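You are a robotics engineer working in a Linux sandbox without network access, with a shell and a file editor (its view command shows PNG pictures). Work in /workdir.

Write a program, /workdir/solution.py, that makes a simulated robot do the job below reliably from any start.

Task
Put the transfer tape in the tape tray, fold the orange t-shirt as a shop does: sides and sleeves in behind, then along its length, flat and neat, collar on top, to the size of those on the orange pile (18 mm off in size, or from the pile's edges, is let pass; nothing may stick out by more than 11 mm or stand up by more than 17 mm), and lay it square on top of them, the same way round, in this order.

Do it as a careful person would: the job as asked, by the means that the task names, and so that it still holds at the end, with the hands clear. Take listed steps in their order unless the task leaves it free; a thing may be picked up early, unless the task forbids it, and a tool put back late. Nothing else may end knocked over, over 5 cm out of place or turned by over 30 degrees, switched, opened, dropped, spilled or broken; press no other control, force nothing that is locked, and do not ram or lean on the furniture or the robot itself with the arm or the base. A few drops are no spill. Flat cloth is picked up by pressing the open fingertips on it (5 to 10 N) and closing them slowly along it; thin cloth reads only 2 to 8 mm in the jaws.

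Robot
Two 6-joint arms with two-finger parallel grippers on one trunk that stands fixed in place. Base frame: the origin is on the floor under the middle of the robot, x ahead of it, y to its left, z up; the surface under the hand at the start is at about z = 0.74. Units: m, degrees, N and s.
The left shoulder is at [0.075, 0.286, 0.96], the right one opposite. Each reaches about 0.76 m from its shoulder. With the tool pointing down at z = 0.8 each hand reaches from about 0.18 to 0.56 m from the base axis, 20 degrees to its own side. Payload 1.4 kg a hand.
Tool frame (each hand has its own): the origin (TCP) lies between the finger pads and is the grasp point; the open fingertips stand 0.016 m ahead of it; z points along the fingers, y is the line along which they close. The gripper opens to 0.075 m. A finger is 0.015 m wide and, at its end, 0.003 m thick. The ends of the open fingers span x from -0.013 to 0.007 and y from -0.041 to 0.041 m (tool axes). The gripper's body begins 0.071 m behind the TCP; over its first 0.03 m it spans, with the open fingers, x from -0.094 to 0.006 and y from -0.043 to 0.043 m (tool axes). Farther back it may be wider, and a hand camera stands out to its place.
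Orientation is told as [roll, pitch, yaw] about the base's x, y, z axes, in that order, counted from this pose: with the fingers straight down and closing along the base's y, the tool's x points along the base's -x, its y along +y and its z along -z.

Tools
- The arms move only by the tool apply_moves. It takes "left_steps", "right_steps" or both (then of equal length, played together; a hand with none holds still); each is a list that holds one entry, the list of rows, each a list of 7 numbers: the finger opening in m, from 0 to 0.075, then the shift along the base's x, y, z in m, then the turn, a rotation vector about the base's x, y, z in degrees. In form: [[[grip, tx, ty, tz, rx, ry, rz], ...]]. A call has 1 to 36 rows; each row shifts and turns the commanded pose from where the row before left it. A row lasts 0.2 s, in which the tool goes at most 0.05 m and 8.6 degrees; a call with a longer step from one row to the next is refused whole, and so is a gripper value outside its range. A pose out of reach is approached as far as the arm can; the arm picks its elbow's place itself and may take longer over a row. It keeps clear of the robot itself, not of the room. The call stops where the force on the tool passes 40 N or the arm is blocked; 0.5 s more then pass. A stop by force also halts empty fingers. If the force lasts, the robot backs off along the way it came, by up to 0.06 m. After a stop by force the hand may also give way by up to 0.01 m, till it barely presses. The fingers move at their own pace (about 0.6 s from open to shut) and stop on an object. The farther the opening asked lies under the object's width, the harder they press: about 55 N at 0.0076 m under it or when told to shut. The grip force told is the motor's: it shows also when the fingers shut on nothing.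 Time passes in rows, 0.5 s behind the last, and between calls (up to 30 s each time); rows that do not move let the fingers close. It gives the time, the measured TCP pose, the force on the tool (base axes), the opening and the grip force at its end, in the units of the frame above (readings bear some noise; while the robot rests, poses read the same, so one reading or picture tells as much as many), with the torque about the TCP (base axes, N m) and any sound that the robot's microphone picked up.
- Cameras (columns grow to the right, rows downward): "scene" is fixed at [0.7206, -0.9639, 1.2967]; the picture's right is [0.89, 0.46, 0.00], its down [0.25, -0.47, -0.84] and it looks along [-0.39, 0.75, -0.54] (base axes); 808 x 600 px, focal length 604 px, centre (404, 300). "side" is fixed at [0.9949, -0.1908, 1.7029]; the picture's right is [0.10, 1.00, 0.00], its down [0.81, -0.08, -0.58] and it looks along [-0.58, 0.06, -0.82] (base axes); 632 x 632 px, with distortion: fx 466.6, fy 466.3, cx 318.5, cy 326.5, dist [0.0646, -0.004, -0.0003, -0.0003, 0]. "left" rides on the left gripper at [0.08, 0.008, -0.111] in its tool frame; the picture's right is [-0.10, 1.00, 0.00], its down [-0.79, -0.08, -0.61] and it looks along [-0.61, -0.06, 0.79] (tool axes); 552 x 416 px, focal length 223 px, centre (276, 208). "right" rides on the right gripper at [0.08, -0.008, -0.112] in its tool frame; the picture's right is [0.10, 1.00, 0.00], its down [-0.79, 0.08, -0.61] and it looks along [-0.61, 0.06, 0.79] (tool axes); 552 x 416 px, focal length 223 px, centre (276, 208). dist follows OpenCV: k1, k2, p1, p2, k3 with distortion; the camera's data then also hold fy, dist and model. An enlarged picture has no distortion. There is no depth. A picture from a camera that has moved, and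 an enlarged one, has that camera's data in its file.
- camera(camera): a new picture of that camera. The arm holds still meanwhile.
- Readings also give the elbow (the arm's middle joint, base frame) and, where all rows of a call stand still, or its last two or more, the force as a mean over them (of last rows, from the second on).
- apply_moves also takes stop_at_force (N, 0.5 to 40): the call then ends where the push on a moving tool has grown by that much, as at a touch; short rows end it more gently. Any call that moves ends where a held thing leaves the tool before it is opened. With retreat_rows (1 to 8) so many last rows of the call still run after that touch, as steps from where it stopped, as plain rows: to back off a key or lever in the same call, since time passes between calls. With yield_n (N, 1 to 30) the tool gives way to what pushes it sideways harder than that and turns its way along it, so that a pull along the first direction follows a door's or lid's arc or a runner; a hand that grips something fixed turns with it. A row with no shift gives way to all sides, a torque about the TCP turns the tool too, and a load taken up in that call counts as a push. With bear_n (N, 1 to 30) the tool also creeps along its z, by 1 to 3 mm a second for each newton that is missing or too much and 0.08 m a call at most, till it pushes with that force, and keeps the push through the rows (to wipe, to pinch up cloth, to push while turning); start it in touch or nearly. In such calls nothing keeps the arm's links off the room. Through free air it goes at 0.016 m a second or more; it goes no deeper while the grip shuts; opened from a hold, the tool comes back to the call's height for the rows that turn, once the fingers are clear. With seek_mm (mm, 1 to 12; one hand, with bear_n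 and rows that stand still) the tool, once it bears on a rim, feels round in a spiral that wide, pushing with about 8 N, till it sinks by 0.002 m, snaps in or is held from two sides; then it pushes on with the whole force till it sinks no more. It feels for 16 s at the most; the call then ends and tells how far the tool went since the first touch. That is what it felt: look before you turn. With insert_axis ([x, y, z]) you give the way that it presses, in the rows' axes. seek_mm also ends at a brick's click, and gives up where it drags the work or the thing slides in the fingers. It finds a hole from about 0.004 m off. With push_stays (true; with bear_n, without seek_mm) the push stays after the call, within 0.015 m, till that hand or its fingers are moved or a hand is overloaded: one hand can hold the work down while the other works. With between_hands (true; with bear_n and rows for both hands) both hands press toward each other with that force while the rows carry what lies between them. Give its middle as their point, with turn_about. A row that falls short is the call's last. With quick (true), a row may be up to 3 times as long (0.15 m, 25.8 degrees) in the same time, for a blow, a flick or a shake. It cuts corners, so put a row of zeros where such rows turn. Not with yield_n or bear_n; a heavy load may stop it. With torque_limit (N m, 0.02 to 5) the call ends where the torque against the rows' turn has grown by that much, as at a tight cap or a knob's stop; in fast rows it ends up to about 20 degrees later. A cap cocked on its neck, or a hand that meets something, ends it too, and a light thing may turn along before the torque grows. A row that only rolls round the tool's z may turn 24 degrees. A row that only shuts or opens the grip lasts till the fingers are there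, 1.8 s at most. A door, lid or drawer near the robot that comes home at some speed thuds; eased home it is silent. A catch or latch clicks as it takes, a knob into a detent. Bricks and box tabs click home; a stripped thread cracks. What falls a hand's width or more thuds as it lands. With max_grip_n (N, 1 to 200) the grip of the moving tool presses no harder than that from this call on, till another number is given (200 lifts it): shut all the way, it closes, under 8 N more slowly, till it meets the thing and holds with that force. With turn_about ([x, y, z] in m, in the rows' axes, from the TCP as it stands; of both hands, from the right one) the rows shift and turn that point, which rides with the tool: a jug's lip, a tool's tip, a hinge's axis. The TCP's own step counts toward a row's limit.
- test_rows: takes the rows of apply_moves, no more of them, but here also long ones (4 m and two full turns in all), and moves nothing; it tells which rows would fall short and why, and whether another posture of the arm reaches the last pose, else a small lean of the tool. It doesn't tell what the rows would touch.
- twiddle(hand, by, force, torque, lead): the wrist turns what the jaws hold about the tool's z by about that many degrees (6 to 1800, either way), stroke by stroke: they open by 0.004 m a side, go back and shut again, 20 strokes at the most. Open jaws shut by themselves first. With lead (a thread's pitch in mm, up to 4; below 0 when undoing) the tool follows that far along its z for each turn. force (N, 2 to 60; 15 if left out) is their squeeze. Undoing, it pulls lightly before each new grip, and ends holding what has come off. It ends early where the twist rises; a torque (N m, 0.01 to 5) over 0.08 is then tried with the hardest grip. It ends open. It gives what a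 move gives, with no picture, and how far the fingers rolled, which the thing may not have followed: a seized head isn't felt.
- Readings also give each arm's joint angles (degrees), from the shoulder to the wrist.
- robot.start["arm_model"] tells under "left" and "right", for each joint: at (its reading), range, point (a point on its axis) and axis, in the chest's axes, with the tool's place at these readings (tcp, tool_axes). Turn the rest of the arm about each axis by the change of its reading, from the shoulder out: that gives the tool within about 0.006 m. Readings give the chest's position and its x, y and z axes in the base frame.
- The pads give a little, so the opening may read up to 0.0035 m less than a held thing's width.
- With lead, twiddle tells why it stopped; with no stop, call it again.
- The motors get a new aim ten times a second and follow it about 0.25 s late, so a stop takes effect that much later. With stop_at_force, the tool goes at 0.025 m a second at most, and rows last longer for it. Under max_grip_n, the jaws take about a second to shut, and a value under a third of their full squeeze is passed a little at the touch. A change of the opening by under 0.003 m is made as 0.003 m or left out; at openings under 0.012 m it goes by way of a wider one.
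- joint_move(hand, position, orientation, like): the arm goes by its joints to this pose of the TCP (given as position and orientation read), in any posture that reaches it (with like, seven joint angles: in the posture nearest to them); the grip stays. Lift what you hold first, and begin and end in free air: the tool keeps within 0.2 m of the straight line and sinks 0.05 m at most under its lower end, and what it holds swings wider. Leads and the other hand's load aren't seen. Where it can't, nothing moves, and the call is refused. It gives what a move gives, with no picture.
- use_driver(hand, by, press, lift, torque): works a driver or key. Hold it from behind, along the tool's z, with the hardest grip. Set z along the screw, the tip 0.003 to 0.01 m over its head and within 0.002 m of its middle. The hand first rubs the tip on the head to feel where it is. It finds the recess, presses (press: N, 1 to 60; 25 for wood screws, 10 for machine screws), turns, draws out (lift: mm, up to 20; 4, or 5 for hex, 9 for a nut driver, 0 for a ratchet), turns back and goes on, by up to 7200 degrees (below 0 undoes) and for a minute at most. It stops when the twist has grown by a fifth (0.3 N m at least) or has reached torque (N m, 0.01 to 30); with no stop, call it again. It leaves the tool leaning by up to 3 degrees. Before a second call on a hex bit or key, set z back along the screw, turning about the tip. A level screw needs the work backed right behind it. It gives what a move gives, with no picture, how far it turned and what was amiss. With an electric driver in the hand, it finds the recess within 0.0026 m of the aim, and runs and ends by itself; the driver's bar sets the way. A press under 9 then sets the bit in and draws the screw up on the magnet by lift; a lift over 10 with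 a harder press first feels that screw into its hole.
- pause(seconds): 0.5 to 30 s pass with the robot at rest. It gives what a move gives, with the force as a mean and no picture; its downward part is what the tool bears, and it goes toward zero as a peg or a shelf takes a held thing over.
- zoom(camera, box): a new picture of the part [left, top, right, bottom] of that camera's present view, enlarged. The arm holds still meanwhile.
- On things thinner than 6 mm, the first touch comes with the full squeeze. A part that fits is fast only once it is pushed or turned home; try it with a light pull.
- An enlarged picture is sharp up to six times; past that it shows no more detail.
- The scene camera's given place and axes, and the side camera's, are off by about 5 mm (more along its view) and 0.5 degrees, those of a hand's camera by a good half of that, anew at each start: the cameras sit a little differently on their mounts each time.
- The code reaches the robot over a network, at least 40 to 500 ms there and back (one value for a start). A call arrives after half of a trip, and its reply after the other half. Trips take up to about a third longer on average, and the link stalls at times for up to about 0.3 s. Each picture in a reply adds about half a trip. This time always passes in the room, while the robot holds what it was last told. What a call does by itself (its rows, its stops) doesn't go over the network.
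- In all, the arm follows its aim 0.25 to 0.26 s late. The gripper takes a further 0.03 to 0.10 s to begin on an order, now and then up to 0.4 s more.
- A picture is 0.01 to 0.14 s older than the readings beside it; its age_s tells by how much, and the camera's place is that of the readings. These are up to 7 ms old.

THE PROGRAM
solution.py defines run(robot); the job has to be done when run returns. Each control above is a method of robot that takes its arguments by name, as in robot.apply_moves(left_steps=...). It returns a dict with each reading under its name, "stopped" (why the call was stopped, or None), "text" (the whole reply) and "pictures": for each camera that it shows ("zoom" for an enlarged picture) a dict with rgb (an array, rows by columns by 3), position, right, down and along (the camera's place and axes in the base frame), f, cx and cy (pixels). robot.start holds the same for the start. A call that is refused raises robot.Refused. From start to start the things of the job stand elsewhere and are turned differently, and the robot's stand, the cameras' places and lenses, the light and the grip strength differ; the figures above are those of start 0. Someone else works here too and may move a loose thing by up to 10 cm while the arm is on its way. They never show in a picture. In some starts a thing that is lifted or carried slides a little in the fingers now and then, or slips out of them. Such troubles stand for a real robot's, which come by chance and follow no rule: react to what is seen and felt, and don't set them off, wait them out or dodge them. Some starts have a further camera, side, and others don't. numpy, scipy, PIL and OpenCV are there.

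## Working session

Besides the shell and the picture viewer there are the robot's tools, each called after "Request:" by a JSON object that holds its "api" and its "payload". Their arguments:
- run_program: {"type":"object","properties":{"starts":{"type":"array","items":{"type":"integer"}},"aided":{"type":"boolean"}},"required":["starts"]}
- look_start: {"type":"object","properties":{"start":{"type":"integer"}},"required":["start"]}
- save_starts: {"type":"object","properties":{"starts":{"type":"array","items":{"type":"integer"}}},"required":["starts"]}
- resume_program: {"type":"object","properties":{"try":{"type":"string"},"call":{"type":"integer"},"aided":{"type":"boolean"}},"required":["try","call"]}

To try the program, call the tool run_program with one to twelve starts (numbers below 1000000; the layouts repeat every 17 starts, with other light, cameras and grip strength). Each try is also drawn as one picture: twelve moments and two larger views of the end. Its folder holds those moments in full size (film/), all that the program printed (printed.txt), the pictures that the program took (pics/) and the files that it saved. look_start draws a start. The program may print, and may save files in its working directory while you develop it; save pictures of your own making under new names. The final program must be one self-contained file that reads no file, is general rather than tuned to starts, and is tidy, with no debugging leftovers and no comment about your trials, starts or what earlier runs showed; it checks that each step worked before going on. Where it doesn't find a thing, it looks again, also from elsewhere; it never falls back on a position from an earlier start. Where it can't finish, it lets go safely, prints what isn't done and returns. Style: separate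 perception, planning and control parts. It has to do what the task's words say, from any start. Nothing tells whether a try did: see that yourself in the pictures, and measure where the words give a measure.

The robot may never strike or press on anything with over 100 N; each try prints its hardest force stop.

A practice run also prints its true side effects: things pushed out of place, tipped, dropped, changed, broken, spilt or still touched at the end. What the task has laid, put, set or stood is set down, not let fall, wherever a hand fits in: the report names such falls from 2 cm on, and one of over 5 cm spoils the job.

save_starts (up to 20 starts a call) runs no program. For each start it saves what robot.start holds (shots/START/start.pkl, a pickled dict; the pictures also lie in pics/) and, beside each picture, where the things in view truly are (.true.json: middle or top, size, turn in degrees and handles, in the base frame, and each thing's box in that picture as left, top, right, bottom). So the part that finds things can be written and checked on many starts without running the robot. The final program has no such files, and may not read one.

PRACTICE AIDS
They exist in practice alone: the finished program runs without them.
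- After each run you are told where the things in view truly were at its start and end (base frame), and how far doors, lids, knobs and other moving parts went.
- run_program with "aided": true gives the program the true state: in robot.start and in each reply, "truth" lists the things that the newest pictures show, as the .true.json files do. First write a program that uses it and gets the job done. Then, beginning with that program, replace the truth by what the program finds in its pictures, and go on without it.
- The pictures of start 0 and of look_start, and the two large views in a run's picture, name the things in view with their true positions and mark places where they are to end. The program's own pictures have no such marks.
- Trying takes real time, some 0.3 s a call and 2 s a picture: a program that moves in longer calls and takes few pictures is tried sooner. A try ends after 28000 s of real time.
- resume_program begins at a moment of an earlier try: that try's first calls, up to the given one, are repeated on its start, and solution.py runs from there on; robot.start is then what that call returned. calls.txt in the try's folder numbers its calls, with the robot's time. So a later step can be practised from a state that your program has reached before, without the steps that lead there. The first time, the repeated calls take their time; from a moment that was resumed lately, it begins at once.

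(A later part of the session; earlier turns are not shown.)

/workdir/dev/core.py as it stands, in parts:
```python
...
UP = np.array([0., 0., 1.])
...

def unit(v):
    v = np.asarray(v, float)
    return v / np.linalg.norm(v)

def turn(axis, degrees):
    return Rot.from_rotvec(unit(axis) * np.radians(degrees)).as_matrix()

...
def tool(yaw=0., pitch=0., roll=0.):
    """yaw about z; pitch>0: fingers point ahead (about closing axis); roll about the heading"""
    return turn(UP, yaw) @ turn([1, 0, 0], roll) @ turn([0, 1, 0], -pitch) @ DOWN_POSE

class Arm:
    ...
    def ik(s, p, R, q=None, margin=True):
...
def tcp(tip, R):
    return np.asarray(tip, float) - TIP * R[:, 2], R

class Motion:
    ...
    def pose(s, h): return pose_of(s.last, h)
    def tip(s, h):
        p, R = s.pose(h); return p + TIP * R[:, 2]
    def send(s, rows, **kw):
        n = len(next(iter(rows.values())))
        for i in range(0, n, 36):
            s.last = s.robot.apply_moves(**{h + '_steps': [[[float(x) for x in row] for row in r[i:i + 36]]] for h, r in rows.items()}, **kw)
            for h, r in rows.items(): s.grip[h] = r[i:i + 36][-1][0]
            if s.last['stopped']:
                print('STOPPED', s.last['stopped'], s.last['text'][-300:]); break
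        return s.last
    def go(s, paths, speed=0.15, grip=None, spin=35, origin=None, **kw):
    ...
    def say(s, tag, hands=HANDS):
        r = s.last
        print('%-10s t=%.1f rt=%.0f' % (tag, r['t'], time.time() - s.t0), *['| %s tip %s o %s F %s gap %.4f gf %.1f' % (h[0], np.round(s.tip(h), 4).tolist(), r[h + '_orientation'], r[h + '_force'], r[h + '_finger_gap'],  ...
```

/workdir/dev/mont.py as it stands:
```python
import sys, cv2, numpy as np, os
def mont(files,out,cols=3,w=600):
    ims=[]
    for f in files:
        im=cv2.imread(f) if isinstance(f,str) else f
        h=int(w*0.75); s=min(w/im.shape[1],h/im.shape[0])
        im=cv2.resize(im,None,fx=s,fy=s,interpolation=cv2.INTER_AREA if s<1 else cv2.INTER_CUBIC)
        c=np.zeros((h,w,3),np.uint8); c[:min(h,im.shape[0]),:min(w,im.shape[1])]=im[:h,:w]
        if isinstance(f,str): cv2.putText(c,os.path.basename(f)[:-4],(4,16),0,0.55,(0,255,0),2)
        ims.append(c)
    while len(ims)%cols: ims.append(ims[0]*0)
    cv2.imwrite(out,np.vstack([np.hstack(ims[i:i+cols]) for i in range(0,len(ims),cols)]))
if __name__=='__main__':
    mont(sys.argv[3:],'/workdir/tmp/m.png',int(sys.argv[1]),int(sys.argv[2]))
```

```bash
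cd /workdir/dev; cat > lib1.py <<'EOF'

def ease(arm, tip, R, most=70):
    """nearest reachable orientation: lean the fingers away from the arm's base"""
    radial = np.asarray(tip, float) - arm.base; radial[2] = 0
    axis = np.cross(unit(radial), UP)
    for a in range(0, most, 3):
        Q = turn(axis, a) @ R
        if arm.ik(*tcp(tip, Q)) is not None: return tcp(tip, Q)
    print('unreachable', tip)
    return tcp(tip, turn(axis, 30) @ R)

def shirt_truth(r):
    for t in r.get('truth', []):
        if t['name'] == 'orange t-shirt': return t

def report(robot, tag, cams=('scene', 'side')):
    for c in cams:
        r = robot.camera(camera=c)
        t = shirt_truth(r) or None
    print('  PIC', tag, {k: t[k] for k in ('own_corners', 'neck', 'top_z', 'corners')} if t else None, flush=True)
    return t

def shirt_frame(t):
    c = np.array(t['own_corners']); n = np.array(t['neck']); n[2] = 0.742
    hem = c[np.argsort(-c[:, 0])[:2]].mean(0); hem[2] = 0.742
    u = unit(hem - n)
    return n, u, np.cross(UP, u)

def pinch(m, tips, Rs, opening, force=7, close_rows=10):
    hs = list(tips)
    m.go({h: [tcp(tips[h] + 0.012 * UP, Rs[h])] for h in hs}, speed=0.08, grip={h: opening for h in hs})
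    m.go({h: [tcp(tips[h] + 0.003 * UP, Rs[h])] for h in hs}, speed=0.05)
    m.say('over')
    m.send({h: [[opening, 0, 0, 0, 0, 0, 0]] * 5 for h in hs}, bear_n=force)
    m.say('bear')
    m.send({h: [[g, 0, 0, -2e-5, 0, 0, 0] for g in np.r_[np.linspace(opening, 0, close_rows), 0, 0]] for h in hs}, bear_n=force)
    m.say('closed')

def side_fold(m, robot, frame, side, far, opening=0.035, half=0.105, drag=0.03, hn=0.18, hf=0.11, un=0.07, roll=0, pics=True):
    n, u, v = frame; out = side * v
    near = 'left' if far == 'right' else 'right'
    yaw = np.degrees(np.arctan2(u[1], u[0]))
    tips = {near: n + un * u + half * out}; Rs = {near: ease(m.arm[near], tips[near], tool(yaw))[1]}
    found = None
    for uf in np.arange(0.44, 0.3, -0.01):
        for pitch in (15, 20, 25, 30, 35):
            p = n + uf * u + half * out
            if m.arm[far].ik(*tcp(p, tool(yaw, pitch))) is not None: found = p, tool(yaw, pitch); break
        if found: break
    print('far grasp u', uf, 'pitch', pitch, 'near R', Rs[near][:, 2])
    tips[far], Rs[far] = found
    H = {near: hn, far: hf}
    m.go({h: [ease(m.arm[h], tips[h] + 0.1 * UP, Rs[h]), ease(m.arm[h], tips[h] + 0.03 * UP, Rs[h])] for h in tips}, speed=0.2, grip={h: opening for h in tips})
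    pinch(m, tips, Rs, opening)
    if pics: report(robot, 'pinched')
    m.go({h: [ease(m.arm[h], tips[h] + 0.01 * UP + f * H[h] * UP - max(0, f * H[h] - 0.02) * out, Rs[h]) for f in (0.15, 0.5, 1)] for h in tips}, speed=0.12)
    m.say('top')
    if pics: report(robot, 'top')
    Re = {h: turn(np.cross(UP, out), roll) @ Rs[h] for h in tips}
    path = {h: [ease(m.arm[h], tips[h] + (0.02 + f * (H[h] - 0.02)) * UP - f * (H[h] - 0.02) * out + (1 - f) * 0.01 * out, Re[h] if f < 0.6 else Rs[h]) for f in (0.66, 0.33, 0)] + [ease(m.arm[h], tips[h] + 0.008 * UP + drag * out, Re[h])] for h in tips}
    m.go(path, speed=0.1)
    m.say('laid')
    if pics: report(robot, 'laid')
    m.send({h: [[0.02, 0, 0, 0, 0, 0, 0]] for h in tips})
    m.go({h: [ease(m.arm[h], m.tip(h) + 0.04 * UP + 0.02 * out, m.pose(h)[1])] for h in tips}, speed=0.1)
    park(m)
    return report(robot, 'folded')

def park(m):
    m.go({h: [ease(m.arm[h], np.r_[m.tip(h)[:2], 0.88], m.pose(h)[1]), tcp([0.3, s * 0.33, 0.93], tool(0, 10))] for h, s in (('left', 1), ('right', -1))}, speed=0.2)
EOF
cat > e1.py <<'EOF'

def run(robot):
    m = Motion(robot)
    t = shirt_truth(robot.start)
    n, u, v = shirt_frame(t)
    yc = (n + 0.25 * u)[1]
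    k = int(round(abs(yc) * 1000)) 
    opening = 0.045 if yc > 0 else 0.03
    side = 1 if yc < 0 else -1
    print('yc', yc, 'opening', opening)
    park(m)
    t = side_fold(m, robot, (n, u, v), side, 'left' if side > 0 else 'right', opening=opening)
    n2 = np.array(t['neck']); n2[2] = 0.742
    t = side_fold(m, robot, (n2, u, v), -side, 'left' if side < 0 else 'right', opening=opening, hn=0.17)
EOF
cat core.py lib1.py e1.py > ../solution.py
```

```text
(no output)
```

Request:
{"api": "run_program", "payload": {"starts": [16,3,1,11], "aided": true}}

```text
start 16: the program ran to its end; ended at 42 s after 37 calls; force stops 0; side effects: none; picture: runs/003_start16/film.png
truly, at the start (base frame, m): transfer tape middle [0.552, -0.37, 0.75], turned -41.0 degrees; tape tray top [0.5, 0.35, 0.744], turned -90.0 degrees; orange t-shirt middle [0.429, -0.032, 0.742], its own corners (two of the hem, then the upper outer ends) [[0.687, -0.217, 0.742], [0.69, 0.148, 0.743], [0.305, 0.244, 0.743], [0.3, -0.305, 0.743]], the middle of its top edge [0.205, -0.03, 0.742], 100% lying open; folded orange t-shirt middle [0.287, -0.458, 0.771], turned -101.0 degrees; folded orange t-shirt middle [0.283, -0.471, 0.75], turned -104.0 degrees; tape tray middle [0.5, 0.35, 0.754], turned -90.0 degrees
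truly, at the end (base frame, m): transfer tape middle [0.552, -0.37, 0.75], turned -41.0 degrees; tape tray top [0.5, 0.35, 0.744], turned -90.0 degrees; orange t-shirt middle [0.392, -0.077, 0.749], its own corners (two of the hem, then the upper outer ends) [[0.671, -0.192, 0.742], [0.507, 0.124, 0.743], [0.273, -0.068, 0.741], [0.282, -0.282, 0.741]], the middle of its top edge [0.212, -0.027, 0.742], 67% lying open; mailer leaflet middle [0.821, 0.03, 0.873], turned 90.0 degrees; folded orange t-shirt middle [0.287, -0.458, 0.771], turned -101.0 degrees; folded orange t-shirt middle [0.283, -0.471, 0.75], turned -104.0 degrees; printed whistle middle [1.024, -0.209, 0.748], turned 110.0 degrees; blue mailer left lid wing middle [1.072, -0.076, 0.741], turned to 0.0 degrees (shut 90.0, open 0.0); printed car middle [1.095, -0.3, 0.749], turned 20.0 degrees; blue mailer lid middle [1.073, 0.03, 0.741], turned to -0.0 degrees (shut 90.0, open 0.0)
truly, parts that move: blue mailer lid turns from 90 (shut) to 0 (open) degrees: -0 at the start, -0 to -0 on the way, -0 at the end; blue mailer left lid wing turns from 90 (shut) to 0 (open) degrees: 0 at the start, 0 to 0 on the way, 0 at the end
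ded pose is now the measured one  on something, up to 39 N
chest position: [-0.0, 0.0, 0.9599]
chest axes: [[1.0, 0.0001, 0.0], [-0.0001, 1.0, 0.0], [0.0, 0.0, 1.0]]
hardest press of base, trunk or arm so far: 37 N
stops so far: 1
stopped in row 8 (left hand): the held thing left the tool; the commanded pose is now the measured one
closed     t=36.2 rt=140 | l tip [0.2807, -0.1286, 0.7475] o [0.1, 3.4, 1.1] F [-2.0, 1.8, 1.7] gap 0.0077 gf 0.9 | r tip [0.7138, -0.1519, 0.8159] o [3.7, -44.1, -5.4] F [-0.5, 0.5, -0.7] gap 0.0067 gf 0.0
  PIC pinched {'own_corners': [[0.671, -0.192, 0.742], [0.507, 0.124, 0.743], [0.273, -0.068, 0.741], [0.282, -0.278, 0.741]], 'neck': [0.212, -0.027, 0.742], 'top_z': 0.782, 'corners': [[0.671, -0.192, 0.742], [0.507, 0.124, 0.743], [0.204, 0.032, 0.742], [0.292, -0.285, 0.742]]}
STOPPED stopped in row 2 (left hand): the arm was blocked (arm near the other arm); the commanded pose is now the measured one thing, up to 7 N
chest position: [-0.0, 0.0, 0.9599]
chest axes: [[1.0, 0.0, 0.0], [0.0, 1.0, 0.0], [0.0, 0.0, 1.0]]
hardest press of base, trunk or arm so far: 37 N
stops so far: 2
stopped in row 2 (left hand): the arm was blocked (arm near the other arm); the commanded pose is now the measured one
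top        t=37.4 rt=153 | l tip [0.2817, -0.1267, 0.7494] o [0.5, 3.1, 1.0] F [0.4, 0.2, 0.4] gap 0.0026 gf 56.0 | r tip [0.7146, -0.1513, 0.8243] o [3.9, -44.5, -5.5] F [-2.7, -0.2, 0.2] gap 0.0000 gf 43.1
  PIC top {'own_corners': [[0.67, -0.192, 0.742], [0.507, 0.124, 0.743], [0.273, -0.068, 0.741], [0.281, -0.272, 0.741]], 'neck': [0.212, -0.027, 0.742], 'top_z': 0.782, 'corners': [[0.67, -0.192, 0.742], [0.507, 0.124, 0.743], [0.204, 0.032, 0.742], [0.291, -0.28, 0.742]]}
laid       t=38.5 rt=163 | l tip [0.282, -0.1265, 0.7496] o [0.5, 3.1, 1.0] F [-0.2, -1.1, 0.8] gap 0.0026 gf 56.5 | r tip [0.7148, -0.1514, 0.8246] o [3.9, -44.6, -5.5] F [-2.1, 0.2, -0.1] gap 0.0000 gf 43.7
  PIC laid {'own_corners': [[0.67, -0.192, 0.742], [0.507, 0.124, 0.743], [0.273, -0.068, 0.741], [0.281, -0.272, 0.741]], 'neck': [0.212, -0.027, 0.742], 'top_z': 0.782, 'corners': [[0.67, -0.192, 0.742], [0.507, 0.124, 0.743], [0.204, 0.032, 0.742], [0.291, -0.28, 0.742]]}
  PIC folded {'own_corners': [[0.671, -0.192, 0.742], [0.507, 0.124, 0.743], [0.273, -0.068, 0.741], [0.282, -0.282, 0.741]], 'neck': [0.212, -0.027, 0.742], 'top_z': 0.783, 'corners': [[0.671, -0.192, 0.742], [0.507, 0.124, 0.743], [0.204, 0.032, 0.743], [0.292, -0.289, 0.742]]}

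start 3: the program ran to its end; ended at 51 s after 37 calls; force stops 0; side effects: none; picture: runs/003_start3/film.png
truly, at the start (base frame, m): transfer tape middle [0.529, -0.421, 0.75], turned -23.0 degrees; tape tray top [0.5, 0.45, 0.744], turned -90.0 degrees; orange t-shirt middle [0.429, 0.049, 0.742], its own corners (two of the hem, then the upper outer ends) [[0.678, -0.147, 0.742], [0.698, 0.217, 0.743], [0.318, 0.331, 0.743], [0.287, -0.217, 0.743]], the middle of its top edge [0.205, 0.062, 0.742], 100% lying open; folded orange t-shirt middle [0.318, -0.399, 0.771], turned -82.0 degrees; folded orange t-shirt middle [0.32, -0.402, 0.75], turned -85.0 degrees; tape tray middle [0.5, 0.45, 0.754], turned -90.0 degrees
truly, at the end (base frame, m): transfer tape middle [0.529, -0.421, 0.75], turned -23.0 degrees; tape tray top [0.5, 0.45, 0.744], turned -90.0 degrees; orange t-shirt middle [0.416, 0.04, 0.746], its own corners (two of the hem, then the upper outer ends) [[0.644, -0.067, 0.742], [0.68, 0.166, 0.742], [0.294, 0.281, 0.742], [0.271, -0.025, 0.741]], the middle of its top edge [0.204, 0.011, 0.747], 72% lying open; mailer leaflet middle [0.821, 0.13, 0.873], turned 90.0 degrees; folded orange t-shirt middle [0.318, -0.399, 0.771], turned -82.0 degrees; folded orange t-shirt middle [0.32, -0.402, 0.75], turned -85.0 degrees; printed whistle middle [1.024, -0.109, 0.748], turned 110.0 degrees
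truly, parts that move: blue mailer left lid wing turns from 90 (shut) to 0 (open) degrees: 0 at the start, 0 to 0 on the way, 0 at the end
7] F [-0.1, 1.0, -0.9] gap 0.0455 gf 0.1 | r tip [0.5768, -0.0647, 0.8313] o [1.3, -32.9, -6.4] F [-0.6, 0.6, -0.8] gap 0.0445 gf 0.0
bear       t=37.3 rt=170 | l tip [0.332, -0.0394, 0.7893] o [2.1, -4.0, -5.5] F [1.3, -0.5, 1.3] gap 0.0455 gf 0.0 | r tip [0.5767, -0.0659, 0.8174] o [1.0, -31.3, -6.1] F [-1.2, -0.6, 0.0] gap 0.0445 gf 0.0
closed     t=42.8 rt=192 | l tip [0.3372, -0.037, 0.7466] o [2.3, -4.3, -5.9] F [-0.2, 0.1, 6.3] gap 0.0000 gf 44.4 | r tip [0.616, -0.0664, 0.7537] o [1.2, -31.5, -6.4] F [-2.2, -0.7, 0.2] gap 0.0000 gf 44.5
  PIC pinched {'own_corners': [[0.652, -0.073, 0.742], [0.68, 0.168, 0.742], [0.295, 0.283, 0.742], [0.253, -0.035, 0.741]], 'neck': [0.196, 0.016, 0.742], 'top_z': 0.779, 'corners': [[0.68, 0.168, 0.742], [0.295, 0.283, 0.742], [0.215, -0.095, 0.747], [0.644, -0.103, 0.746]]}
top        t=44.9 rt=207 | l tip [0.3589, -0.0189, 0.7465] o [2.3, -4.9, -6.8] F [-7.0, -1.7, 6.8] gap 0.0000 gf 44.4 | r tip [0.5935, -0.0523, 0.7578] o [2.3, -32.1, -9.2] F [9.0, -1.5, -4.9] gap 0.0000 gf 44.5
  PIC top {'own_corners': [[0.644, -0.067, 0.742], [0.68, 0.166, 0.742], [0.294, 0.281, 0.742], [0.275, -0.027, 0.741]], 'neck': [0.208, 0.008, 0.749], 'top_z': 0.782, 'corners': [[0.68, 0.166, 0.742], [0.304, 0.288, 0.743], [0.203, -0.046, 0.742], [0.638, -0.097, 0.748]]}
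STOPPED stopped in row 2 (left hand): the arm was blocked (hand on the other arm); the commanded pose is now the measured one ight joints allow a turn about the tool's z of: [0.0, -10.0]
chest position: [-0.0003, 0.0001, 0.9601]
chest axes: [[1.0, 0.0, 0.0], [0.0, 1.0, 0.0], [0.0, 0.0, 1.0]]
stops so far: 3
stopped in row 2 (left hand): the arm was blocked (hand on the other arm); the commanded pose is now the measured one
laid       t=46.4 rt=217 | l tip [0.3534, -0.0178, 0.7496] o [2.2, -3.6, -6.7] F [-0.5, -1.3, 0.7] gap 0.0000 gf 43.9 | r tip [0.6016, -0.052, 0.7614] o [2.6, -34.3, -10.0] F [0.4, 0.0, 0.5] gap 0.0000 gf 44.5
  PIC laid {'own_corners': [[0.644, -0.067, 0.742], [0.68, 0.166, 0.742], [0.294, 0.281, 0.742], [0.271, -0.025, 0.741]], 'neck': [0.204, 0.011, 0.747], 'top_z': 0.782, 'corners': [[0.68, 0.166, 0.742], [0.304, 0.288, 0.743], [0.2, -0.044, 0.743], [0.638, -0.097, 0.748]]}
  PIC folded {'own_corners': [[0.644, -0.067, 0.742], [0.68, 0.166, 0.742], [0.294, 0.281, 0.742], [0.271, -0.025, 0.741]], 'neck': [0.204, 0.011, 0.747], 'top_z': 0.782, 'corners': [[0.68, 0.166, 0.742], [0.304, 0.288, 0.743], [0.2, -0.044, 0.743], [0.638, -0.097, 0.748]]}

start 1: the program ran to its end; ended at 42 s after 37 calls; force stops 0; side effects: none; picture: runs/003_start1/film.png
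truly, at the start (base frame, m): transfer tape middle [0.598, -0.54, 0.75], turned -159.0 degrees; tape tray top [0.5, 0.35, 0.744], turned -90.0 degrees; orange t-shirt middle [0.428, -0.033, 0.742], its own corners (two of the hem, then the upper outer ends) [[0.699, -0.198, 0.742], [0.675, 0.166, 0.743], [0.283, 0.233, 0.743], [0.32, -0.315, 0.742]], the middle of its top edge [0.204, -0.047, 0.742], 100% lying open; folded orange t-shirt middle [0.317, -0.503, 0.771], turned -100.0 degrees; folded orange t-shirt middle [0.314, -0.517, 0.75], turned -103.0 degrees; tape tray middle [0.5, 0.35, 0.754], turned -90.0 degrees
truly, at the end (base frame, m): transfer tape middle [0.598, -0.54, 0.75], turned -159.0 degrees; tape tray top [0.5, 0.35, 0.744], turned -90.0 degrees; orange t-shirt middle [0.431, -0.036, 0.745], its own corners (two of the hem, then the upper outer ends) [[0.698, -0.157, 0.748], [0.673, 0.073, 0.742], [0.31, -0.077, 0.742], [0.328, -0.281, 0.743]], the middle of its top edge [0.211, -0.015, 0.742], 77% lying open; mailer leaflet middle [0.821, 0.03, 0.873], turned 90.0 degrees; tape tray middle [0.5, 0.35, 0.754], turned -90.0 degrees; blue mailer tuck flap middle [0.987, 0.03, 0.741], turned to -0.0 degrees (shut 90.0, open 0.0)
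truly, parts that move: blue mailer tuck flap turns from 90 (shut) to 0 (open) degrees: -0 at the start, -0 to -0 on the way, -0 at the end; blue mailer right lid wing turns from 90 (shut) to 0 (open) degrees: 0 at the start, 0 to 0 on the way, 0 at the end; blue mailer lid turns from 90 (shut) to 0 (open) degrees: -0 at the start, -0 to -0 on the way, -0 at the end
, 6.4] F [-0.9, 0.4, 0.2] gap 0.0298 gf 0.0 | r tip [0.3289, 0.0501, 0.8128] o [-2.8, -3.1, 5.6] F [0.5, 0.3, -0.2] gap 0.0302 gf 0.0
bear       t=32.9 rt=195 | l tip [0.58, 0.0764, 0.8232] o [-1.3, -31.9, 6.4] F [-1.6, -0.2, -0.4] gap 0.0298 gf 0.0 | r tip [0.3335, 0.053, 0.8] o [-1.9, -4.0, 5.4] F [-1.2, -1.3, 0.0] gap 0.0302 gf 0.2
closed     t=35.9 rt=197 | l tip [0.5961, 0.077, 0.7928] o [-1.3, -31.5, 6.5] F [-1.8, 0.9, 0.2] gap 0.0000 gf 43.7 | r tip [0.3379, 0.0514, 0.7655] o [-2.3, -4.5, 5.4] F [0.5, 0.6, -0.3] gap 0.0000 gf 44.0
  PIC pinched {'own_corners': [[0.698, -0.157, 0.748], [0.673, 0.073, 0.742], [0.31, -0.077, 0.742], [0.328, -0.281, 0.743]], 'neck': [0.211, -0.015, 0.742], 'top_z': 0.764, 'corners': [[0.698, -0.157, 0.748], [0.673, 0.13, 0.742], [0.209, 0.077, 0.746], [0.328, -0.281, 0.743]]}
STOPPED stopped in row 3 (left hand): the arm was blocked (hand on the other arm); the commanded pose is now the measured one right joints allow a turn about the tool's z of: [70.0, -160.0]
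chest position: [0.0001, -0.0, 0.9598]
chest axes: [[1.0, 0.0, 0.0], [0.0, 1.0, 0.0], [0.0, 0.0, 1.0]]
stops so far: 2
stopped in row 3 (left hand): the arm was blocked (hand on the other arm); the commanded pose is now the measured one
top        t=37.2 rt=201 | l tip [0.5941, 0.0686, 0.7937] o [-2.1, -32.5, 7.8] F [-1.2, 0.5, 0.5] gap 0.0000 gf 43.6 | r tip [0.3455, 0.038, 0.7632] o [-3.0, -3.9, 6.4] F [1.0, -0.7, 0.0] gap 0.0000 gf 43.6
  PIC top {'own_corners': [[0.698, -0.157, 0.748], [0.673, 0.073, 0.742], [0.31, -0.077, 0.742], [0.328, -0.281, 0.743]], 'neck': [0.211, -0.015, 0.742], 'top_z': 0.764, 'corners': [[0.698, -0.157, 0.748], [0.673, 0.13, 0.742], [0.209, 0.077, 0.746], [0.328, -0.281, 0.743]]}
laid       t=38.5 rt=204 | l tip [0.5885, 0.0684, 0.8036] o [-2.9, -33.4, 9.8] F [8.5, -0.2, -2.5] gap 0.0000 gf 44.0 | r tip [0.3492, 0.0298, 0.7696] o [-4.2, -3.7, 8.3] F [-8.5, -1.4, 1.4] gap 0.0000 gf 44.3
  PIC laid {'own_corners': [[0.698, -0.157, 0.748], [0.673, 0.073, 0.742], [0.31, -0.077, 0.742], [0.328, -0.281, 0.743]], 'neck': [0.211, -0.015, 0.742], 'top_z': 0.764, 'corners': [[0.698, -0.157, 0.748], [0.673, 0.13, 0.742], [0.209, 0.077, 0.746], [0.328, -0.281, 0.743]]}
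  PIC folded {'own_corners': [[0.698, -0.157, 0.748], [0.673, 0.073, 0.742], [0.31, -0.077, 0.742], [0.328, -0.281, 0.743]], 'neck': [0.211, -0.015, 0.742], 'top_z': 0.764, 'corners': [[0.698, -0.157, 0.748], [0.673, 0.13, 0.742], [0.209, 0.077, 0.746], [0.328, -0.281, 0.743]]}

start 11: the program ran to its end; ended at 49 s after 38 calls; force stops 0; side effects: none; picture: runs/003_start11/film.png
truly, at the start (base frame, m): transfer tape middle [0.533, -0.294, 0.75], turned 25.0 degrees; tape tray top [0.5, 0.5, 0.744], turned -90.0 degrees; orange t-shirt middle [0.422, 0.114, 0.742], its own corners (two of the hem, then the upper outer ends) [[0.7, -0.04, 0.742], [0.661, 0.323, 0.743], [0.267, 0.373, 0.743], [0.325, -0.172, 0.743]], the middle of its top edge [0.199, 0.09, 0.742], 100% lying open; folded orange t-shirt middle [0.288, -0.376, 0.771], turned -90.0 degrees; folded orange t-shirt middle [0.285, -0.384, 0.75], turned -92.0 degrees
truly, at the end (base frame, m): transfer tape middle [0.533, -0.294, 0.75], turned 25.0 degrees; tape tray top [0.5, 0.5, 0.744], turned -90.0 degrees; orange t-shirt middle [0.4, 0.112, 0.747], its own corners (two of the hem, then the upper outer ends) [[0.616, 0.051, 0.745], [0.641, 0.275, 0.75], [0.24, 0.327, 0.742], [0.299, 0.067, 0.741]], the middle of its top edge [0.199, 0.039, 0.742], 74% lying open; mailer leaflet middle [0.821, 0.18, 0.873], turned 90.0 degrees; folded orange t-shirt middle [0.288, -0.376, 0.771], turned -90.0 degrees; folded orange t-shirt middle [0.285, -0.384, 0.75], turned -92.0 degrees
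truly, parts that move: blue mailer tuck flap turns from 90 (shut) to 0 (open) degrees: -0 at the start, -0 to -0 on the way, -0 at the end
[-0.5, -2.4, 4.6] F [0.6, -1.0, 0.3] gap 0.0000 gf 41.4 | r tip [0.6149, 0.0013, 0.8036] o [1.8, -35.2, 3.7] F [-1.0, -0.9, -0.6] gap 0.0000 gf 41.5
  PIC pinched {'own_corners': [[0.616, 0.051, 0.745], [0.641, 0.275, 0.75], [0.24, 0.327, 0.742], [0.299, 0.067, 0.741]], 'neck': [0.199, 0.039, 0.742], 'top_z': 0.774, 'corners': [[0.64, 0.282, 0.742], [0.249, 0.336, 0.743], [0.196, -0.021, 0.742], [0.581, 0.01, 0.753]]}
STOPPED stopped in row 3 (left hand): the arm was blocked (hand on the other arm); the commanded pose is now the measured one 
right joints allow a turn about the tool's z of: [60.0, -20.0]
chest position: [0.0, -0.0001, 0.9599]
chest axes: [[1.0, 0.0, 0.0], [0.0, 1.0, 0.0], [0.0, 0.0, 1.0]]
stops so far: 2
stopped in row 3 (left hand): the arm was blocked (hand on the other arm); the commanded pose is now the measured one
top        t=42.6 rt=246 | l tip [0.3349, -0.0092, 0.7599] o [0.5, -1.9, 4.2] F [-0.7, -0.1, 0.1] gap 0.0000 gf 41.4 | r tip [0.607, 0.0083, 0.8009] o [2.9, -35.7, 2.0] F [-1.9, -1.6, -0.3] gap 0.0000 gf 41.7
  PIC top {'own_corners': [[0.616, 0.051, 0.745], [0.641, 0.275, 0.75], [0.24, 0.327, 0.742], [0.299, 0.067, 0.741]], 'neck': [0.199, 0.039, 0.742], 'top_z': 0.774, 'corners': [[0.64, 0.282, 0.742], [0.249, 0.336, 0.743], [0.196, -0.021, 0.742], [0.581, 0.01, 0.753]]}
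STOPPED stopped in row 3 (left hand): the arm was blocked (hand on the other arm); the commanded pose is now the measured one 
right joints allow a turn about the tool's z of: [50.0, -20.0]
chest position: [0.0, -0.0001, 0.9599]
chest axes: [[1.0, 0.0, 0.0], [0.0, 1.0, 0.0], [0.0, 0.0, 1.0]]
stops so far: 3
stopped in row 3 (left hand): the arm was blocked (hand on the other arm); the commanded pose is now the measured one
laid       t=44.4 rt=253 | l tip [0.34, -0.0052, 0.7627] o [0.7, -2.1, 4.2] F [0.0, -0.9, 0.4] gap 0.0000 gf 41.4 | r tip [0.6062, 0.0112, 0.8056] o [3.5, -36.5, 1.1] F [0.3, 0.4, 1.0] gap 0.0000 gf 42.1
  PIC laid {'own_corners': [[0.616, 0.051, 0.745], [0.641, 0.275, 0.75], [0.24, 0.327, 0.742], [0.299, 0.067, 0.741]], 'neck': [0.199, 0.039, 0.742], 'top_z': 0.774, 'corners': [[0.64, 0.282, 0.742], [0.249, 0.336, 0.743], [0.196, -0.021, 0.742], [0.581, 0.01, 0.753]]}
  PIC folded {'own_corners': [[0.616, 0.051, 0.745], [0.641, 0.275, 0.75], [0.24, 0.327, 0.742], [0.299, 0.067, 0.741]], 'neck': [0.199, 0.039, 0.742], 'top_z': 0.774, 'corners': [[0.64, 0.282, 0.742], [0.249, 0.336, 0.743], [0.196, -0.021, 0.742], [0.581, 0.01, 0.753]]}
```

```bash
cd /workdir; for s in 1 11 3; do echo == $s; grep -v -e '^chest' -e '^stop' -e '^right j' -e '^hardest' runs/003_start$s/printed.txt | cut -c1-230 | head -13; done; cd runs/003_start1/pics; ls; python3 /workdir/dev/mont.py 4 480 $(ls *_scene.png *_side.png | sort | sed -n 3,10p) $(ls ../../003_start11/pics/*_scene.png ../../003_start11/pics/*_side.png | sort | sed -n 3,10p)
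```

```text
== 1
yc -0.030987398239050935 opening 0.03
far grasp u 0.44 pitch 35 near R [ 0.  0. -1.]
over       t=8.8 rt=11 | l tip [0.6401, 0.0836, 0.7564] o [-0.3, -36.0, 3.9] F [-0.3, -0.1, 3.6] gap 0.0300 gf 0.2 | r tip [0.2653, 0.0616, 0.7459] o [0.1, 0.3, 3.9] F [0.5, -0.7, 4.1] gap 0.0296 gf 0.1
bear       t=10.4 rt=25 | l tip [0.6459, 0.0833, 0.7561] o [-0.6, -36.5, 4.2] F [-3.0, 1.4, 3.5] gap 0.0299 gf 0.7 | r tip [0.2668, 0.0633, 0.7454] o [0.3, 0.2, 3.9] F [-0.5, -0.9, 4.5] gap 0.0296 gf 0.0
closed     t=18.4 rt=85 | l tip [0.668, 0.0829, 0.7548] o [-3.0, -37.2, 5.5] F [-5.4, 0.8, 7.3] gap 0.0018 gf 57.4 | r tip [0.2679, 0.0675, 0.745] o [1.5, 0.4, 3.7] F [0.7, 0.1, 7.6] gap 0.0042 gf 9.5
  PIC pinched {'own_corners': [[0.701, -0.183, 0.742], [0.685, 0.161, 0.744], [0.301, 0.22, 0.742], [0.324, -0.297, 0.744]], 'neck': [0.21, -0.032, 0.742], 'top_z': 0.755, 'corners': [[0.701, -0.183, 0.742], [0.685, 0.161, 0.744],
top        t=21.6 rt=123 | l tip [0.6234, -0.0004, 0.8149] o [-4.4, -41.2, 5.9] F [-1.5, 1.0, 0.2] gap 0.0018 gf 57.5 | r tip [0.2797, -0.097, 0.92] o [-1.0, -1.1, 3.6] F [0.2, -0.3, -0.4] gap 0.0042 gf 8.9
  PIC top {'own_corners': [[0.694, -0.152, 0.742], [0.632, 0.042, 0.748], [0.293, -0.088, 0.746], [0.327, -0.301, 0.741]], 'neck': [0.212, -0.105, 0.833], 'top_z': 0.928, 'corners': [[0.694, -0.152, 0.742], [0.633, 0.047, 0.757], 
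laid       t=25.3 rt=172 | l tip [0.6425, 0.1107, 0.758] o [-1.2, -37.2, 4.6] F [0.8, -2.2, 1.6] gap 0.0018 gf 57.4 | r tip [0.2636, 0.085, 0.7547] o [-0.7, 0.3, 4.1] F [-0.7, -1.6, 0.6] gap 0.0042 gf 8.9
  PIC laid {'own_corners': [[0.698, -0.157, 0.749], [0.673, 0.076, 0.741], [0.31, -0.077, 0.742], [0.328, -0.28, 0.743]], 'neck': [0.211, -0.015, 0.742], 'top_z': 0.762, 'corners': [[0.698, -0.157, 0.749], [0.672, 0.133, 0.742], [
  PIC folded {'own_corners': [[0.698, -0.157, 0.748], [0.673, 0.073, 0.742], [0.31, -0.077, 0.742], [0.328, -0.281, 0.743]], 'neck': [0.211, -0.015, 0.742], 'top_z': 0.764, 'corners': [[0.698, -0.157, 0.748], [0.673, 0.13, 0.742],
far grasp u 0.44 pitch 35 near R [ 0.  0. -1.]
STOPPED stopped in row 1 (left hand): the arm was blocked (hand on the other arm); the commanded pose is now the measured one right joints allow a turn about the tool's z of: [70.0, -170.0]
== 11
yc 0.11658770841458653 opening 0.045
far grasp u 0.37999999999999995 pitch 35 near R [ 0.  0. -1.]
over       t=8.8 rt=10 | l tip [0.2799, -0.0069, 0.7455] o [0.1, 0.0, 6.2] F [-0.9, 0.7, -0.3] gap 0.0450 gf 0.1 | r tip [0.5889, 0.0262, 0.7469] o [0.1, -35.2, 5.9] F [0.4, -0.3, 0.1] gap 0.0450 gf 0.1
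bear       t=10.6 rt=22 | l tip [0.2791, -0.0074, 0.743] o [0.1, 0.1, 6.1] F [-0.8, 1.0, 6.1] gap 0.0450 gf 0.2 | r tip [0.5979, 0.0291, 0.7399] o [0.2, -35.6, 5.8] F [-2.0, -1.2, 2.4] gap 0.0450 gf 0.2
closed     t=12.7 rt=41 | l tip [0.2789, -0.0071, 0.7427] o [0.2, 0.2, 6.0] F [0.2, 1.1, 6.4] gap 0.0188 gf 1.3 | r tip [0.6112, 0.031, 0.7332] o [0.7, -36.6, 5.4] F [-1.0, -1.2, 2.1] gap 0.0191 gf 0.0
  PIC pinched {'own_corners': [[0.698, -0.034, 0.742], [0.651, 0.323, 0.742], [0.257, 0.36, 0.741], [0.32, -0.159, 0.742]], 'neck': [0.2, 0.075, 0.742], 'top_z': 0.756, 'corners': [[0.698, -0.034, 0.742], [0.651, 0.323, 0.742], [0
top        t=16.6 rt=103 | l tip [0.2614, 0.1521, 0.9146] o [0.2, 0.3, 6.3] F [1.2, -0.6, -1.0] gap 0.0035 gf 53.9 | r tip [0.5737, 0.1104, 0.8399] o [10.0, -45.1, 0.0] F [-1.2, -0.8, 0.1] gap 0.0016 gf 21.1
  PIC top {'own_corners': [[0.599, 0.066, 0.745], [0.651, 0.282, 0.753], [0.254, 0.357, 0.741], [0.285, 0.11, 0.777]], 'neck': [0.192, 0.14, 0.825], 'top_z': 0.931, 'corners': [[0.651, 0.283, 0.742], [0.263, 0.366, 0.742], [0.169,
laid       t=20.8 rt=188 | l tip [0.2831, -0.0331, 0.7542] o [0.0, 0.1, 6.2] F [-1.1, 0.6, 0.8] gap 0.0035 gf 54.2 | r tip [0.5883, -0.0016, 0.7467] o [-0.1, -35.0, 6.1] F [1.0, 1.4, -0.5] gap 0.0016 gf 21.6
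  PIC laid {'own_corners': [[0.616, 0.051, 0.745], [0.641, 0.275, 0.75], [0.24, 0.327, 0.742], [0.299, 0.067, 0.741]], 'neck': [0.201, 0.039, 0.742], 'top_z': 0.774, 'corners': [[0.64, 0.282, 0.742], [0.249, 0.336, 0.743], [0.197,
  PIC folded {'own_corners': [[0.616, 0.051, 0.745], [0.641, 0.275, 0.75], [0.24, 0.327, 0.742], [0.299, 0.067, 0.741]], 'neck': [0.199, 0.039, 0.742], 'top_z': 0.774, 'corners': [[0.64, 0.282, 0.742], [0.249, 0.336, 0.743], [0.19
far grasp u 0.44 pitch 25 near R [ 0.  0. -1.]
STOPPED stopped in row 2 (left hand): the arm was blocked (hand on the other arm); the commanded pose is now the measured one 0]
== 3
yc 0.048046629016508656 opening 0.045
far grasp u 0.44 pitch 35 near R [ 0.  0. -1.]
over       t=9.1 rt=13 | l tip [0.27, -0.048, 0.7455] o [-0.3, -0.2, -3.2] F [0.4, 0.4, 1.3] gap 0.0449 gf 0.0 | r tip [0.6378, -0.0653, 0.7486] o [0.0, -34.9, -3.1] F [-2.6, -0.7, 0.0] gap 0.0449 gf 0.0
bear       t=10.7 rt=25 | l tip [0.2702, -0.0479, 0.7445] o [-0.4, 0.1, -3.3] F [-1.0, 1.2, 6.0] gap 0.0449 gf 0.0 | r tip [0.648, -0.0643, 0.742] o [0.2, -35.4, -3.3] F [-1.5, -0.3, 2.1] gap 0.0449 gf 0.2
closed     t=21.6 rt=94 | l tip [0.2702, -0.0498, 0.7443] o [-0.9, 0.2, -3.3] F [-0.6, 1.9, 8.1] gap 0.0353 gf 0.8 | r tip [0.6642, -0.0616, 0.7419] o [1.2, -38.1, -4.0] F [-0.8, 1.0, 4.2] gap 0.0354 gf 0.0
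  PIC pinched {'own_corners': [[0.68, -0.14, 0.742], [0.695, 0.216, 0.742], [0.313, 0.323, 0.742], [0.288, -0.214, 0.742]], 'neck': [0.205, 0.053, 0.742], 'top_z': 0.751, 'corners': [[0.695, 0.216, 0.742], [0.313, 0.323, 0.742], [
STOPPED stopped in row 1 (left hand): the arm was blocked (arm near the other arm); the commanded pose is now the measured one ight joints allow a turn about the tool's z of: [90.0, 0.0]
top        t=23.0 rt=103 | l tip [0.2708, -0.0483, 0.7456] o [-0.8, 0.5, -3.1] F [-0.7, 1.0, 0.9] gap 0.0154 gf 1.1 | r tip [0.6705, -0.057, 0.753] o [2.2, -39.8, -4.3] F [-0.6, -1.2, 1.2] gap 0.0316 gf 0.0
  PIC top {'own_corners': [[0.681, -0.126, 0.743], [0.69, 0.208, 0.743], [0.306, 0.311, 0.743], [0.282, -0.205, 0.742]], 'neck': [0.202, 0.044, 0.742], 'top_z': 0.758, 'corners': [[0.681, -0.126, 0.743], [0.69, 0.208, 0.743], [0.3
laid       t=27.9 rt=138 | l tip [0.2658, -0.077, 0.752] o [-0.2, -0.1, -3.5] F [-2.0, 2.0, 1.2] gap 0.0035 gf 57.6 | r tip [0.6352, -0.0957, 0.745] o [0.0, -34.4, -3.3] F [0.8, 0.9, 1.2] gap 0.0035 gf 18.8
  PIC laid {'own_corners': [[0.652, -0.074, 0.741], [0.68, 0.167, 0.743], [0.295, 0.282, 0.743], [0.253, -0.035, 0.741]], 'neck': [0.197, 0.015, 0.742], 'top_z': 0.781, 'corners': [[0.68, 0.167, 0.743], [0.295, 0.282, 0.743], [0.2
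  PIC folded {'own_corners': [[0.652, -0.073, 0.742], [0.68, 0.168, 0.742], [0.295, 0.283, 0.742], [0.253, -0.035, 0.741]], 'neck': [0.196, 0.016, 0.742], 'top_z': 0.779, 'corners': [[0.68, 0.168, 0.742], [0.295, 0.283, 0.742], [0
far grasp u 0.44 pitch 35 near R [ 0.  0. -1.]
000_left.json
000_left.png
000_right.json
000_right.png
000_scene.json
000_scene.png
000_side.json
000_side.png
009_scene.json
009_scene.png
010_side.json
010_side.png
012_scene.json
012_scene.png
013_side.json
013_side.png
015_scene.json
015_scene.png
016_side.json
016_side.png
020_scene.json
020_scene.png
021_side.json
021_side.png
028_scene.json
028_scene.png
029_side.json
029_side.png
031_scene.json
031_scene.png
032_side.json
032_side.png
034_scene.json
034_scene.png
035_side.json
035_side.png
039_scene.json
039_scene.png
040_side.json
040_side.png
```

View /workdir/tmp/m.png

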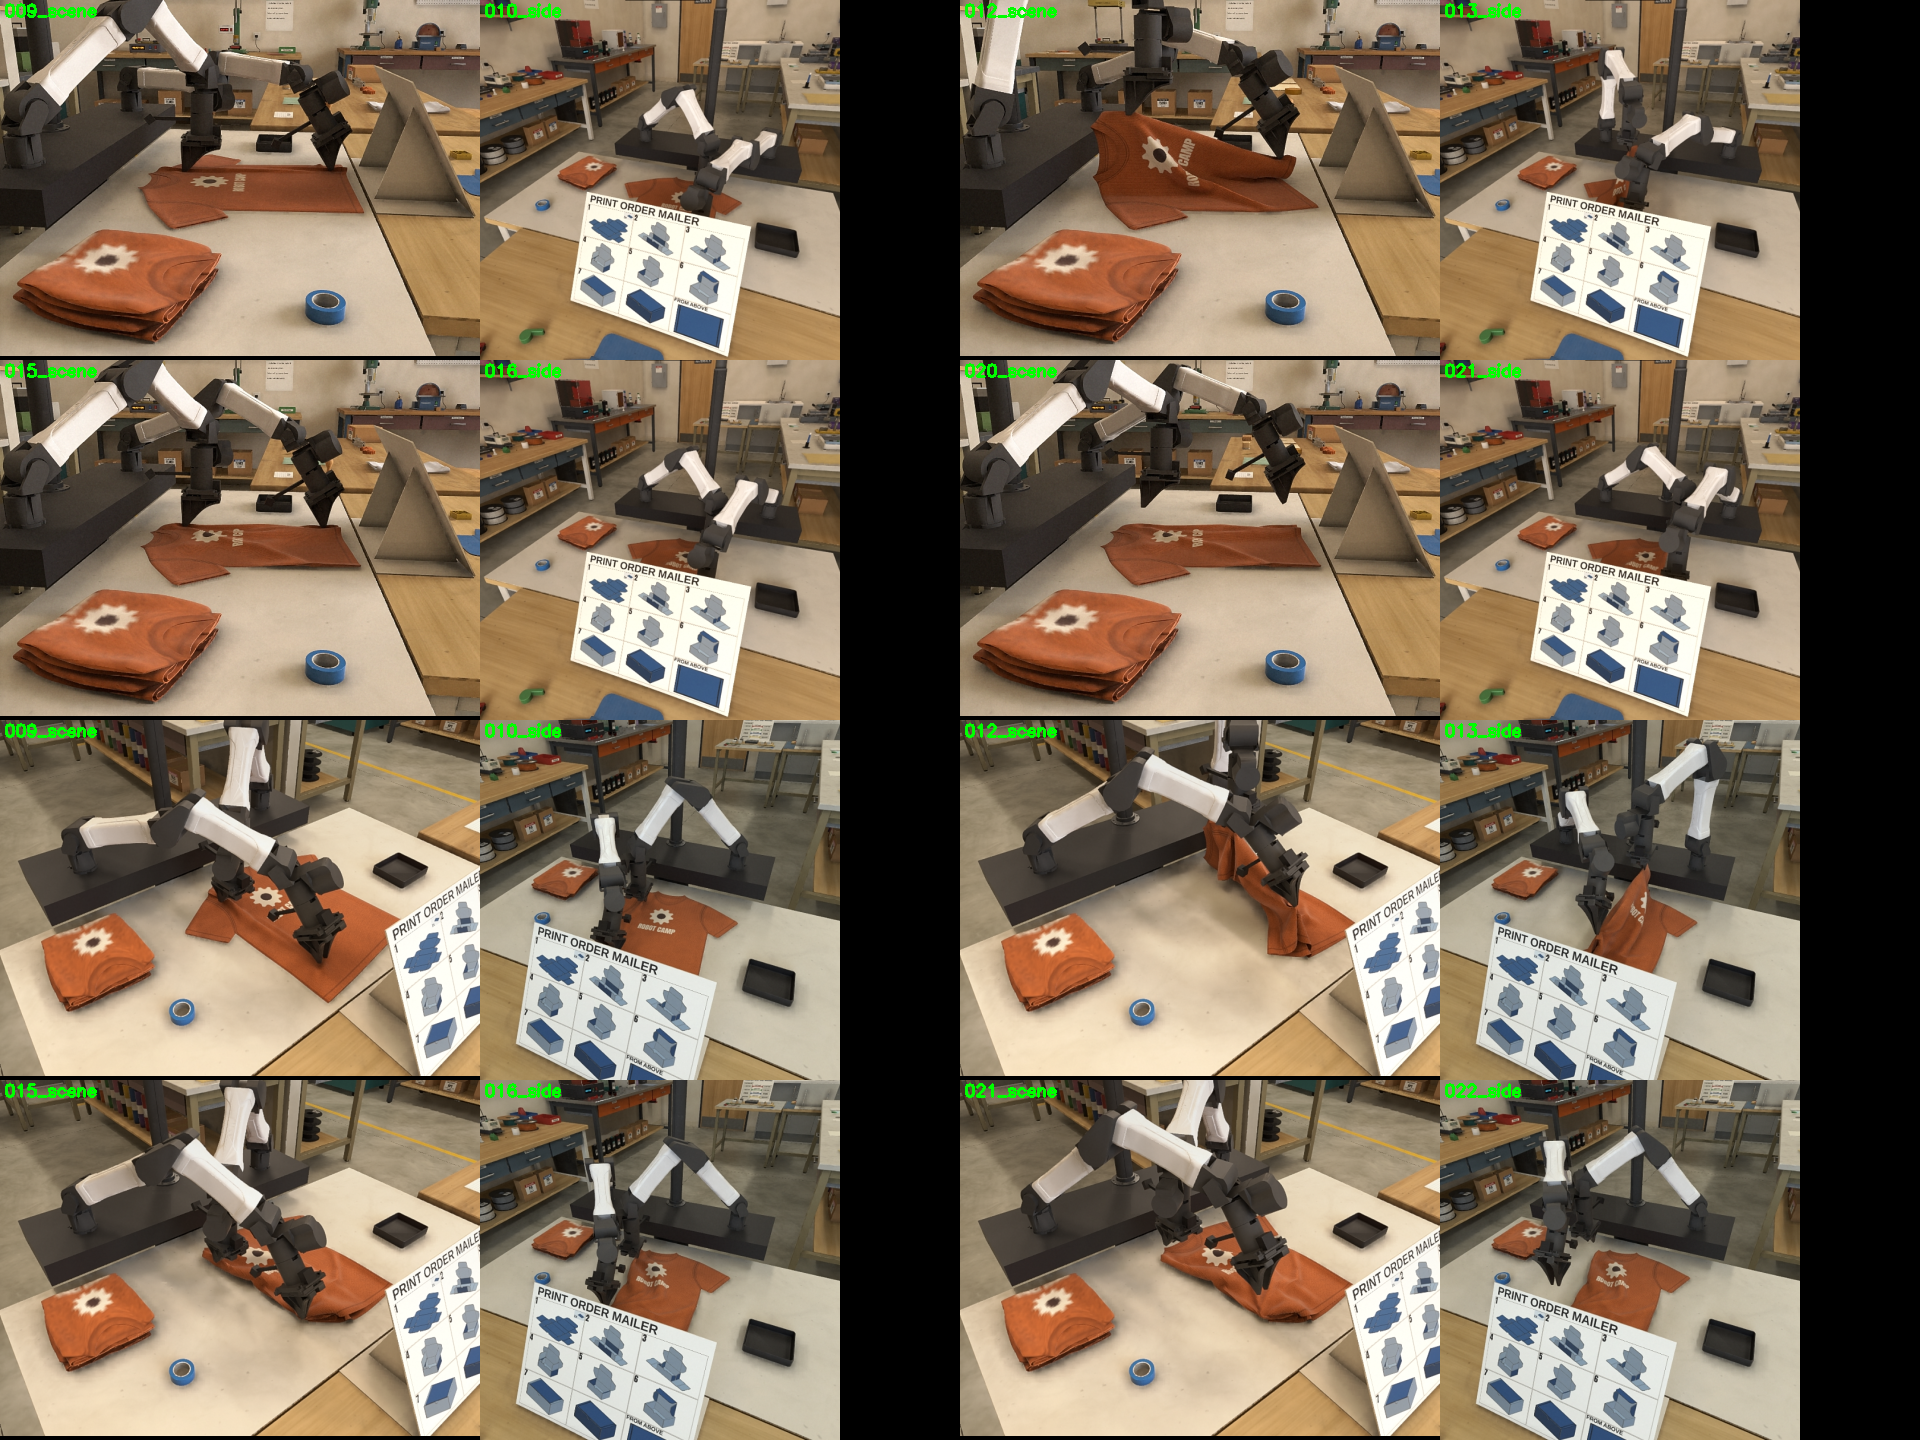

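```bash
cd /workdir/dev; python3 - <<'EOF'
s=open('core.py').read()
s=s.replace("def unit(v):","def log(*a):\n    with open('log.txt', 'a') as f: print(*a, file=f)\n\ndef unit(v):",1)
s=s.replace("print('STOPPED', s.last['stopped'], s.last['text'][-300:]); break","log('STOPPED', s.last['stopped']); break")
s=s.replace("print('%-10s t=%.1f","log('%-10s t=%.1f").replace(" for h in hands], flush=True)"," for h in hands])")
open('core.py','w').write(s)
s=open('lib1.py').read()
s=s.replace("print(","log(").replace(", flush=True","")
s=s.replace("""    log('  PIC', tag, {k: t[k] for k in ('own_corners', 'neck', 'top_z', 'corners')} if t else None)""","""    if t:
        c = np.array(t['own_corners'])
        log('  PIC', tag, c[:, :2].tolist(), 'neck', t['neck'], 'top', t['top_z'], 'hemw %.3f span %.3f' % (np.linalg.norm(c[0] - c[1]), np.linalg.norm(c[2] - c[3])))
        if SAVE: cv2.imwrite('v%02d_%s.jpg' % (len(SAVE), tag), np.hstack([cv2.resize(p, (int(p.shape[1] * 600 / p.shape[0]), 600)) for p in ims])[:, :, ::-1]); SAVE.append(tag)""")
s=s.replace("""    for c in cams:
        r = robot.camera(camera=c)
        t = shirt_truth(r) or None""","""    t = None; ims = []
    for c in cams:
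        r = robot.camera(camera=c)
        p = r['pictures'][c]
        t = shirt_truth(r) or t
        ims.append(p['rgb'])""")
s="SAVE = ['x']\n"+s
open('lib1.py','w').write(s)
EOF
cat > e2.py <<'EOF'

def spin(m, robot, frame, contacts, angle, goal, yaw0, force=4, stages=3, opening=0.07):
    n, u, v = frame; c = n + 0.23 * u
    tips = {h: n + a * u + b * v for h, (a, b) in contacts.items()}
    def at(h, f):
        Q = turn(UP, f * angle)
        return c + f * (np.r_[goal, 0.742] - c) + Q @ (tips[h] - c), tool(yaw0[h] + f * angle)
    for h in tips: log(h, [m.arm[h].ik(*tcp(*at(h, f)), margin=False) is not None for f in np.linspace(0, 1, 7)], at(h, 0)[0], at(h, 1)[0])
    m.go({h: [tcp(at(h, 0)[0] + d * UP, at(h, 0)[1]) for d in (0.1, 0.02)] for h in tips}, speed=0.2, grip={h: opening for h in tips})
    m.go({h: [tcp(at(h, 0)[0] + 0.004 * UP, at(h, 0)[1])] for h in tips}, speed=0.05)
    m.send({h: [[opening, 0, 0, 0, 0, 0, 0]] * 4 for h in tips}, bear_n=force)
    m.say('bear')
    for k in range(stages):
        fs = np.linspace(k / stages, (k + 1) / stages, 5)
        m.go({h: [tcp(*at(h, f)) for f in fs[1:]] for h in tips}, origin={h: tcp(*at(h, fs[0])) for h in tips}, speed=0.09, bear_n=force)
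        m.say('turned')
        if k < stages - 1: report(robot, 'turn%d' % k)
    m.go({h: [tcp(m.tip(h) + 0.06 * UP, m.pose(h)[1])] for h in tips}, speed=0.15)

def run(robot):
    m = Motion(robot)
    t = shirt_truth(robot.start)
    n, u, v = shirt_frame(t)
    yc = (n + 0.25 * u)[1]
    a0 = np.degrees(np.arctan2(u[1], u[0]))
    park(m)
    if yc < -0.095: con = {'right': (0.37, -0.14), 'left': (0.07, 0.15)}; goal = (0.39, -0.03)
    elif yc < -0.05: con = {'right': (0.35, -0.10), 'left': (0.12, 0.10)}; goal = (0.39, -0.03)
    elif yc < 0: con = {'right': (0.34, -0.15), 'left': (0.10, 0.15)}; goal = (0.39, 0.0)
    else: con = {'right': (0.30, -0.15), 'left': (0.12, 0.15)}; goal = (0.39, 0.06)
    spin(m, robot, (n, u, v), con, -90 - a0, goal, {'right': 70, 'left': 0})
    park(m)
    report(robot, 'end')
EOF
cat core.py lib1.py e2.py > ../solution.py
```

```text
(no output)
```

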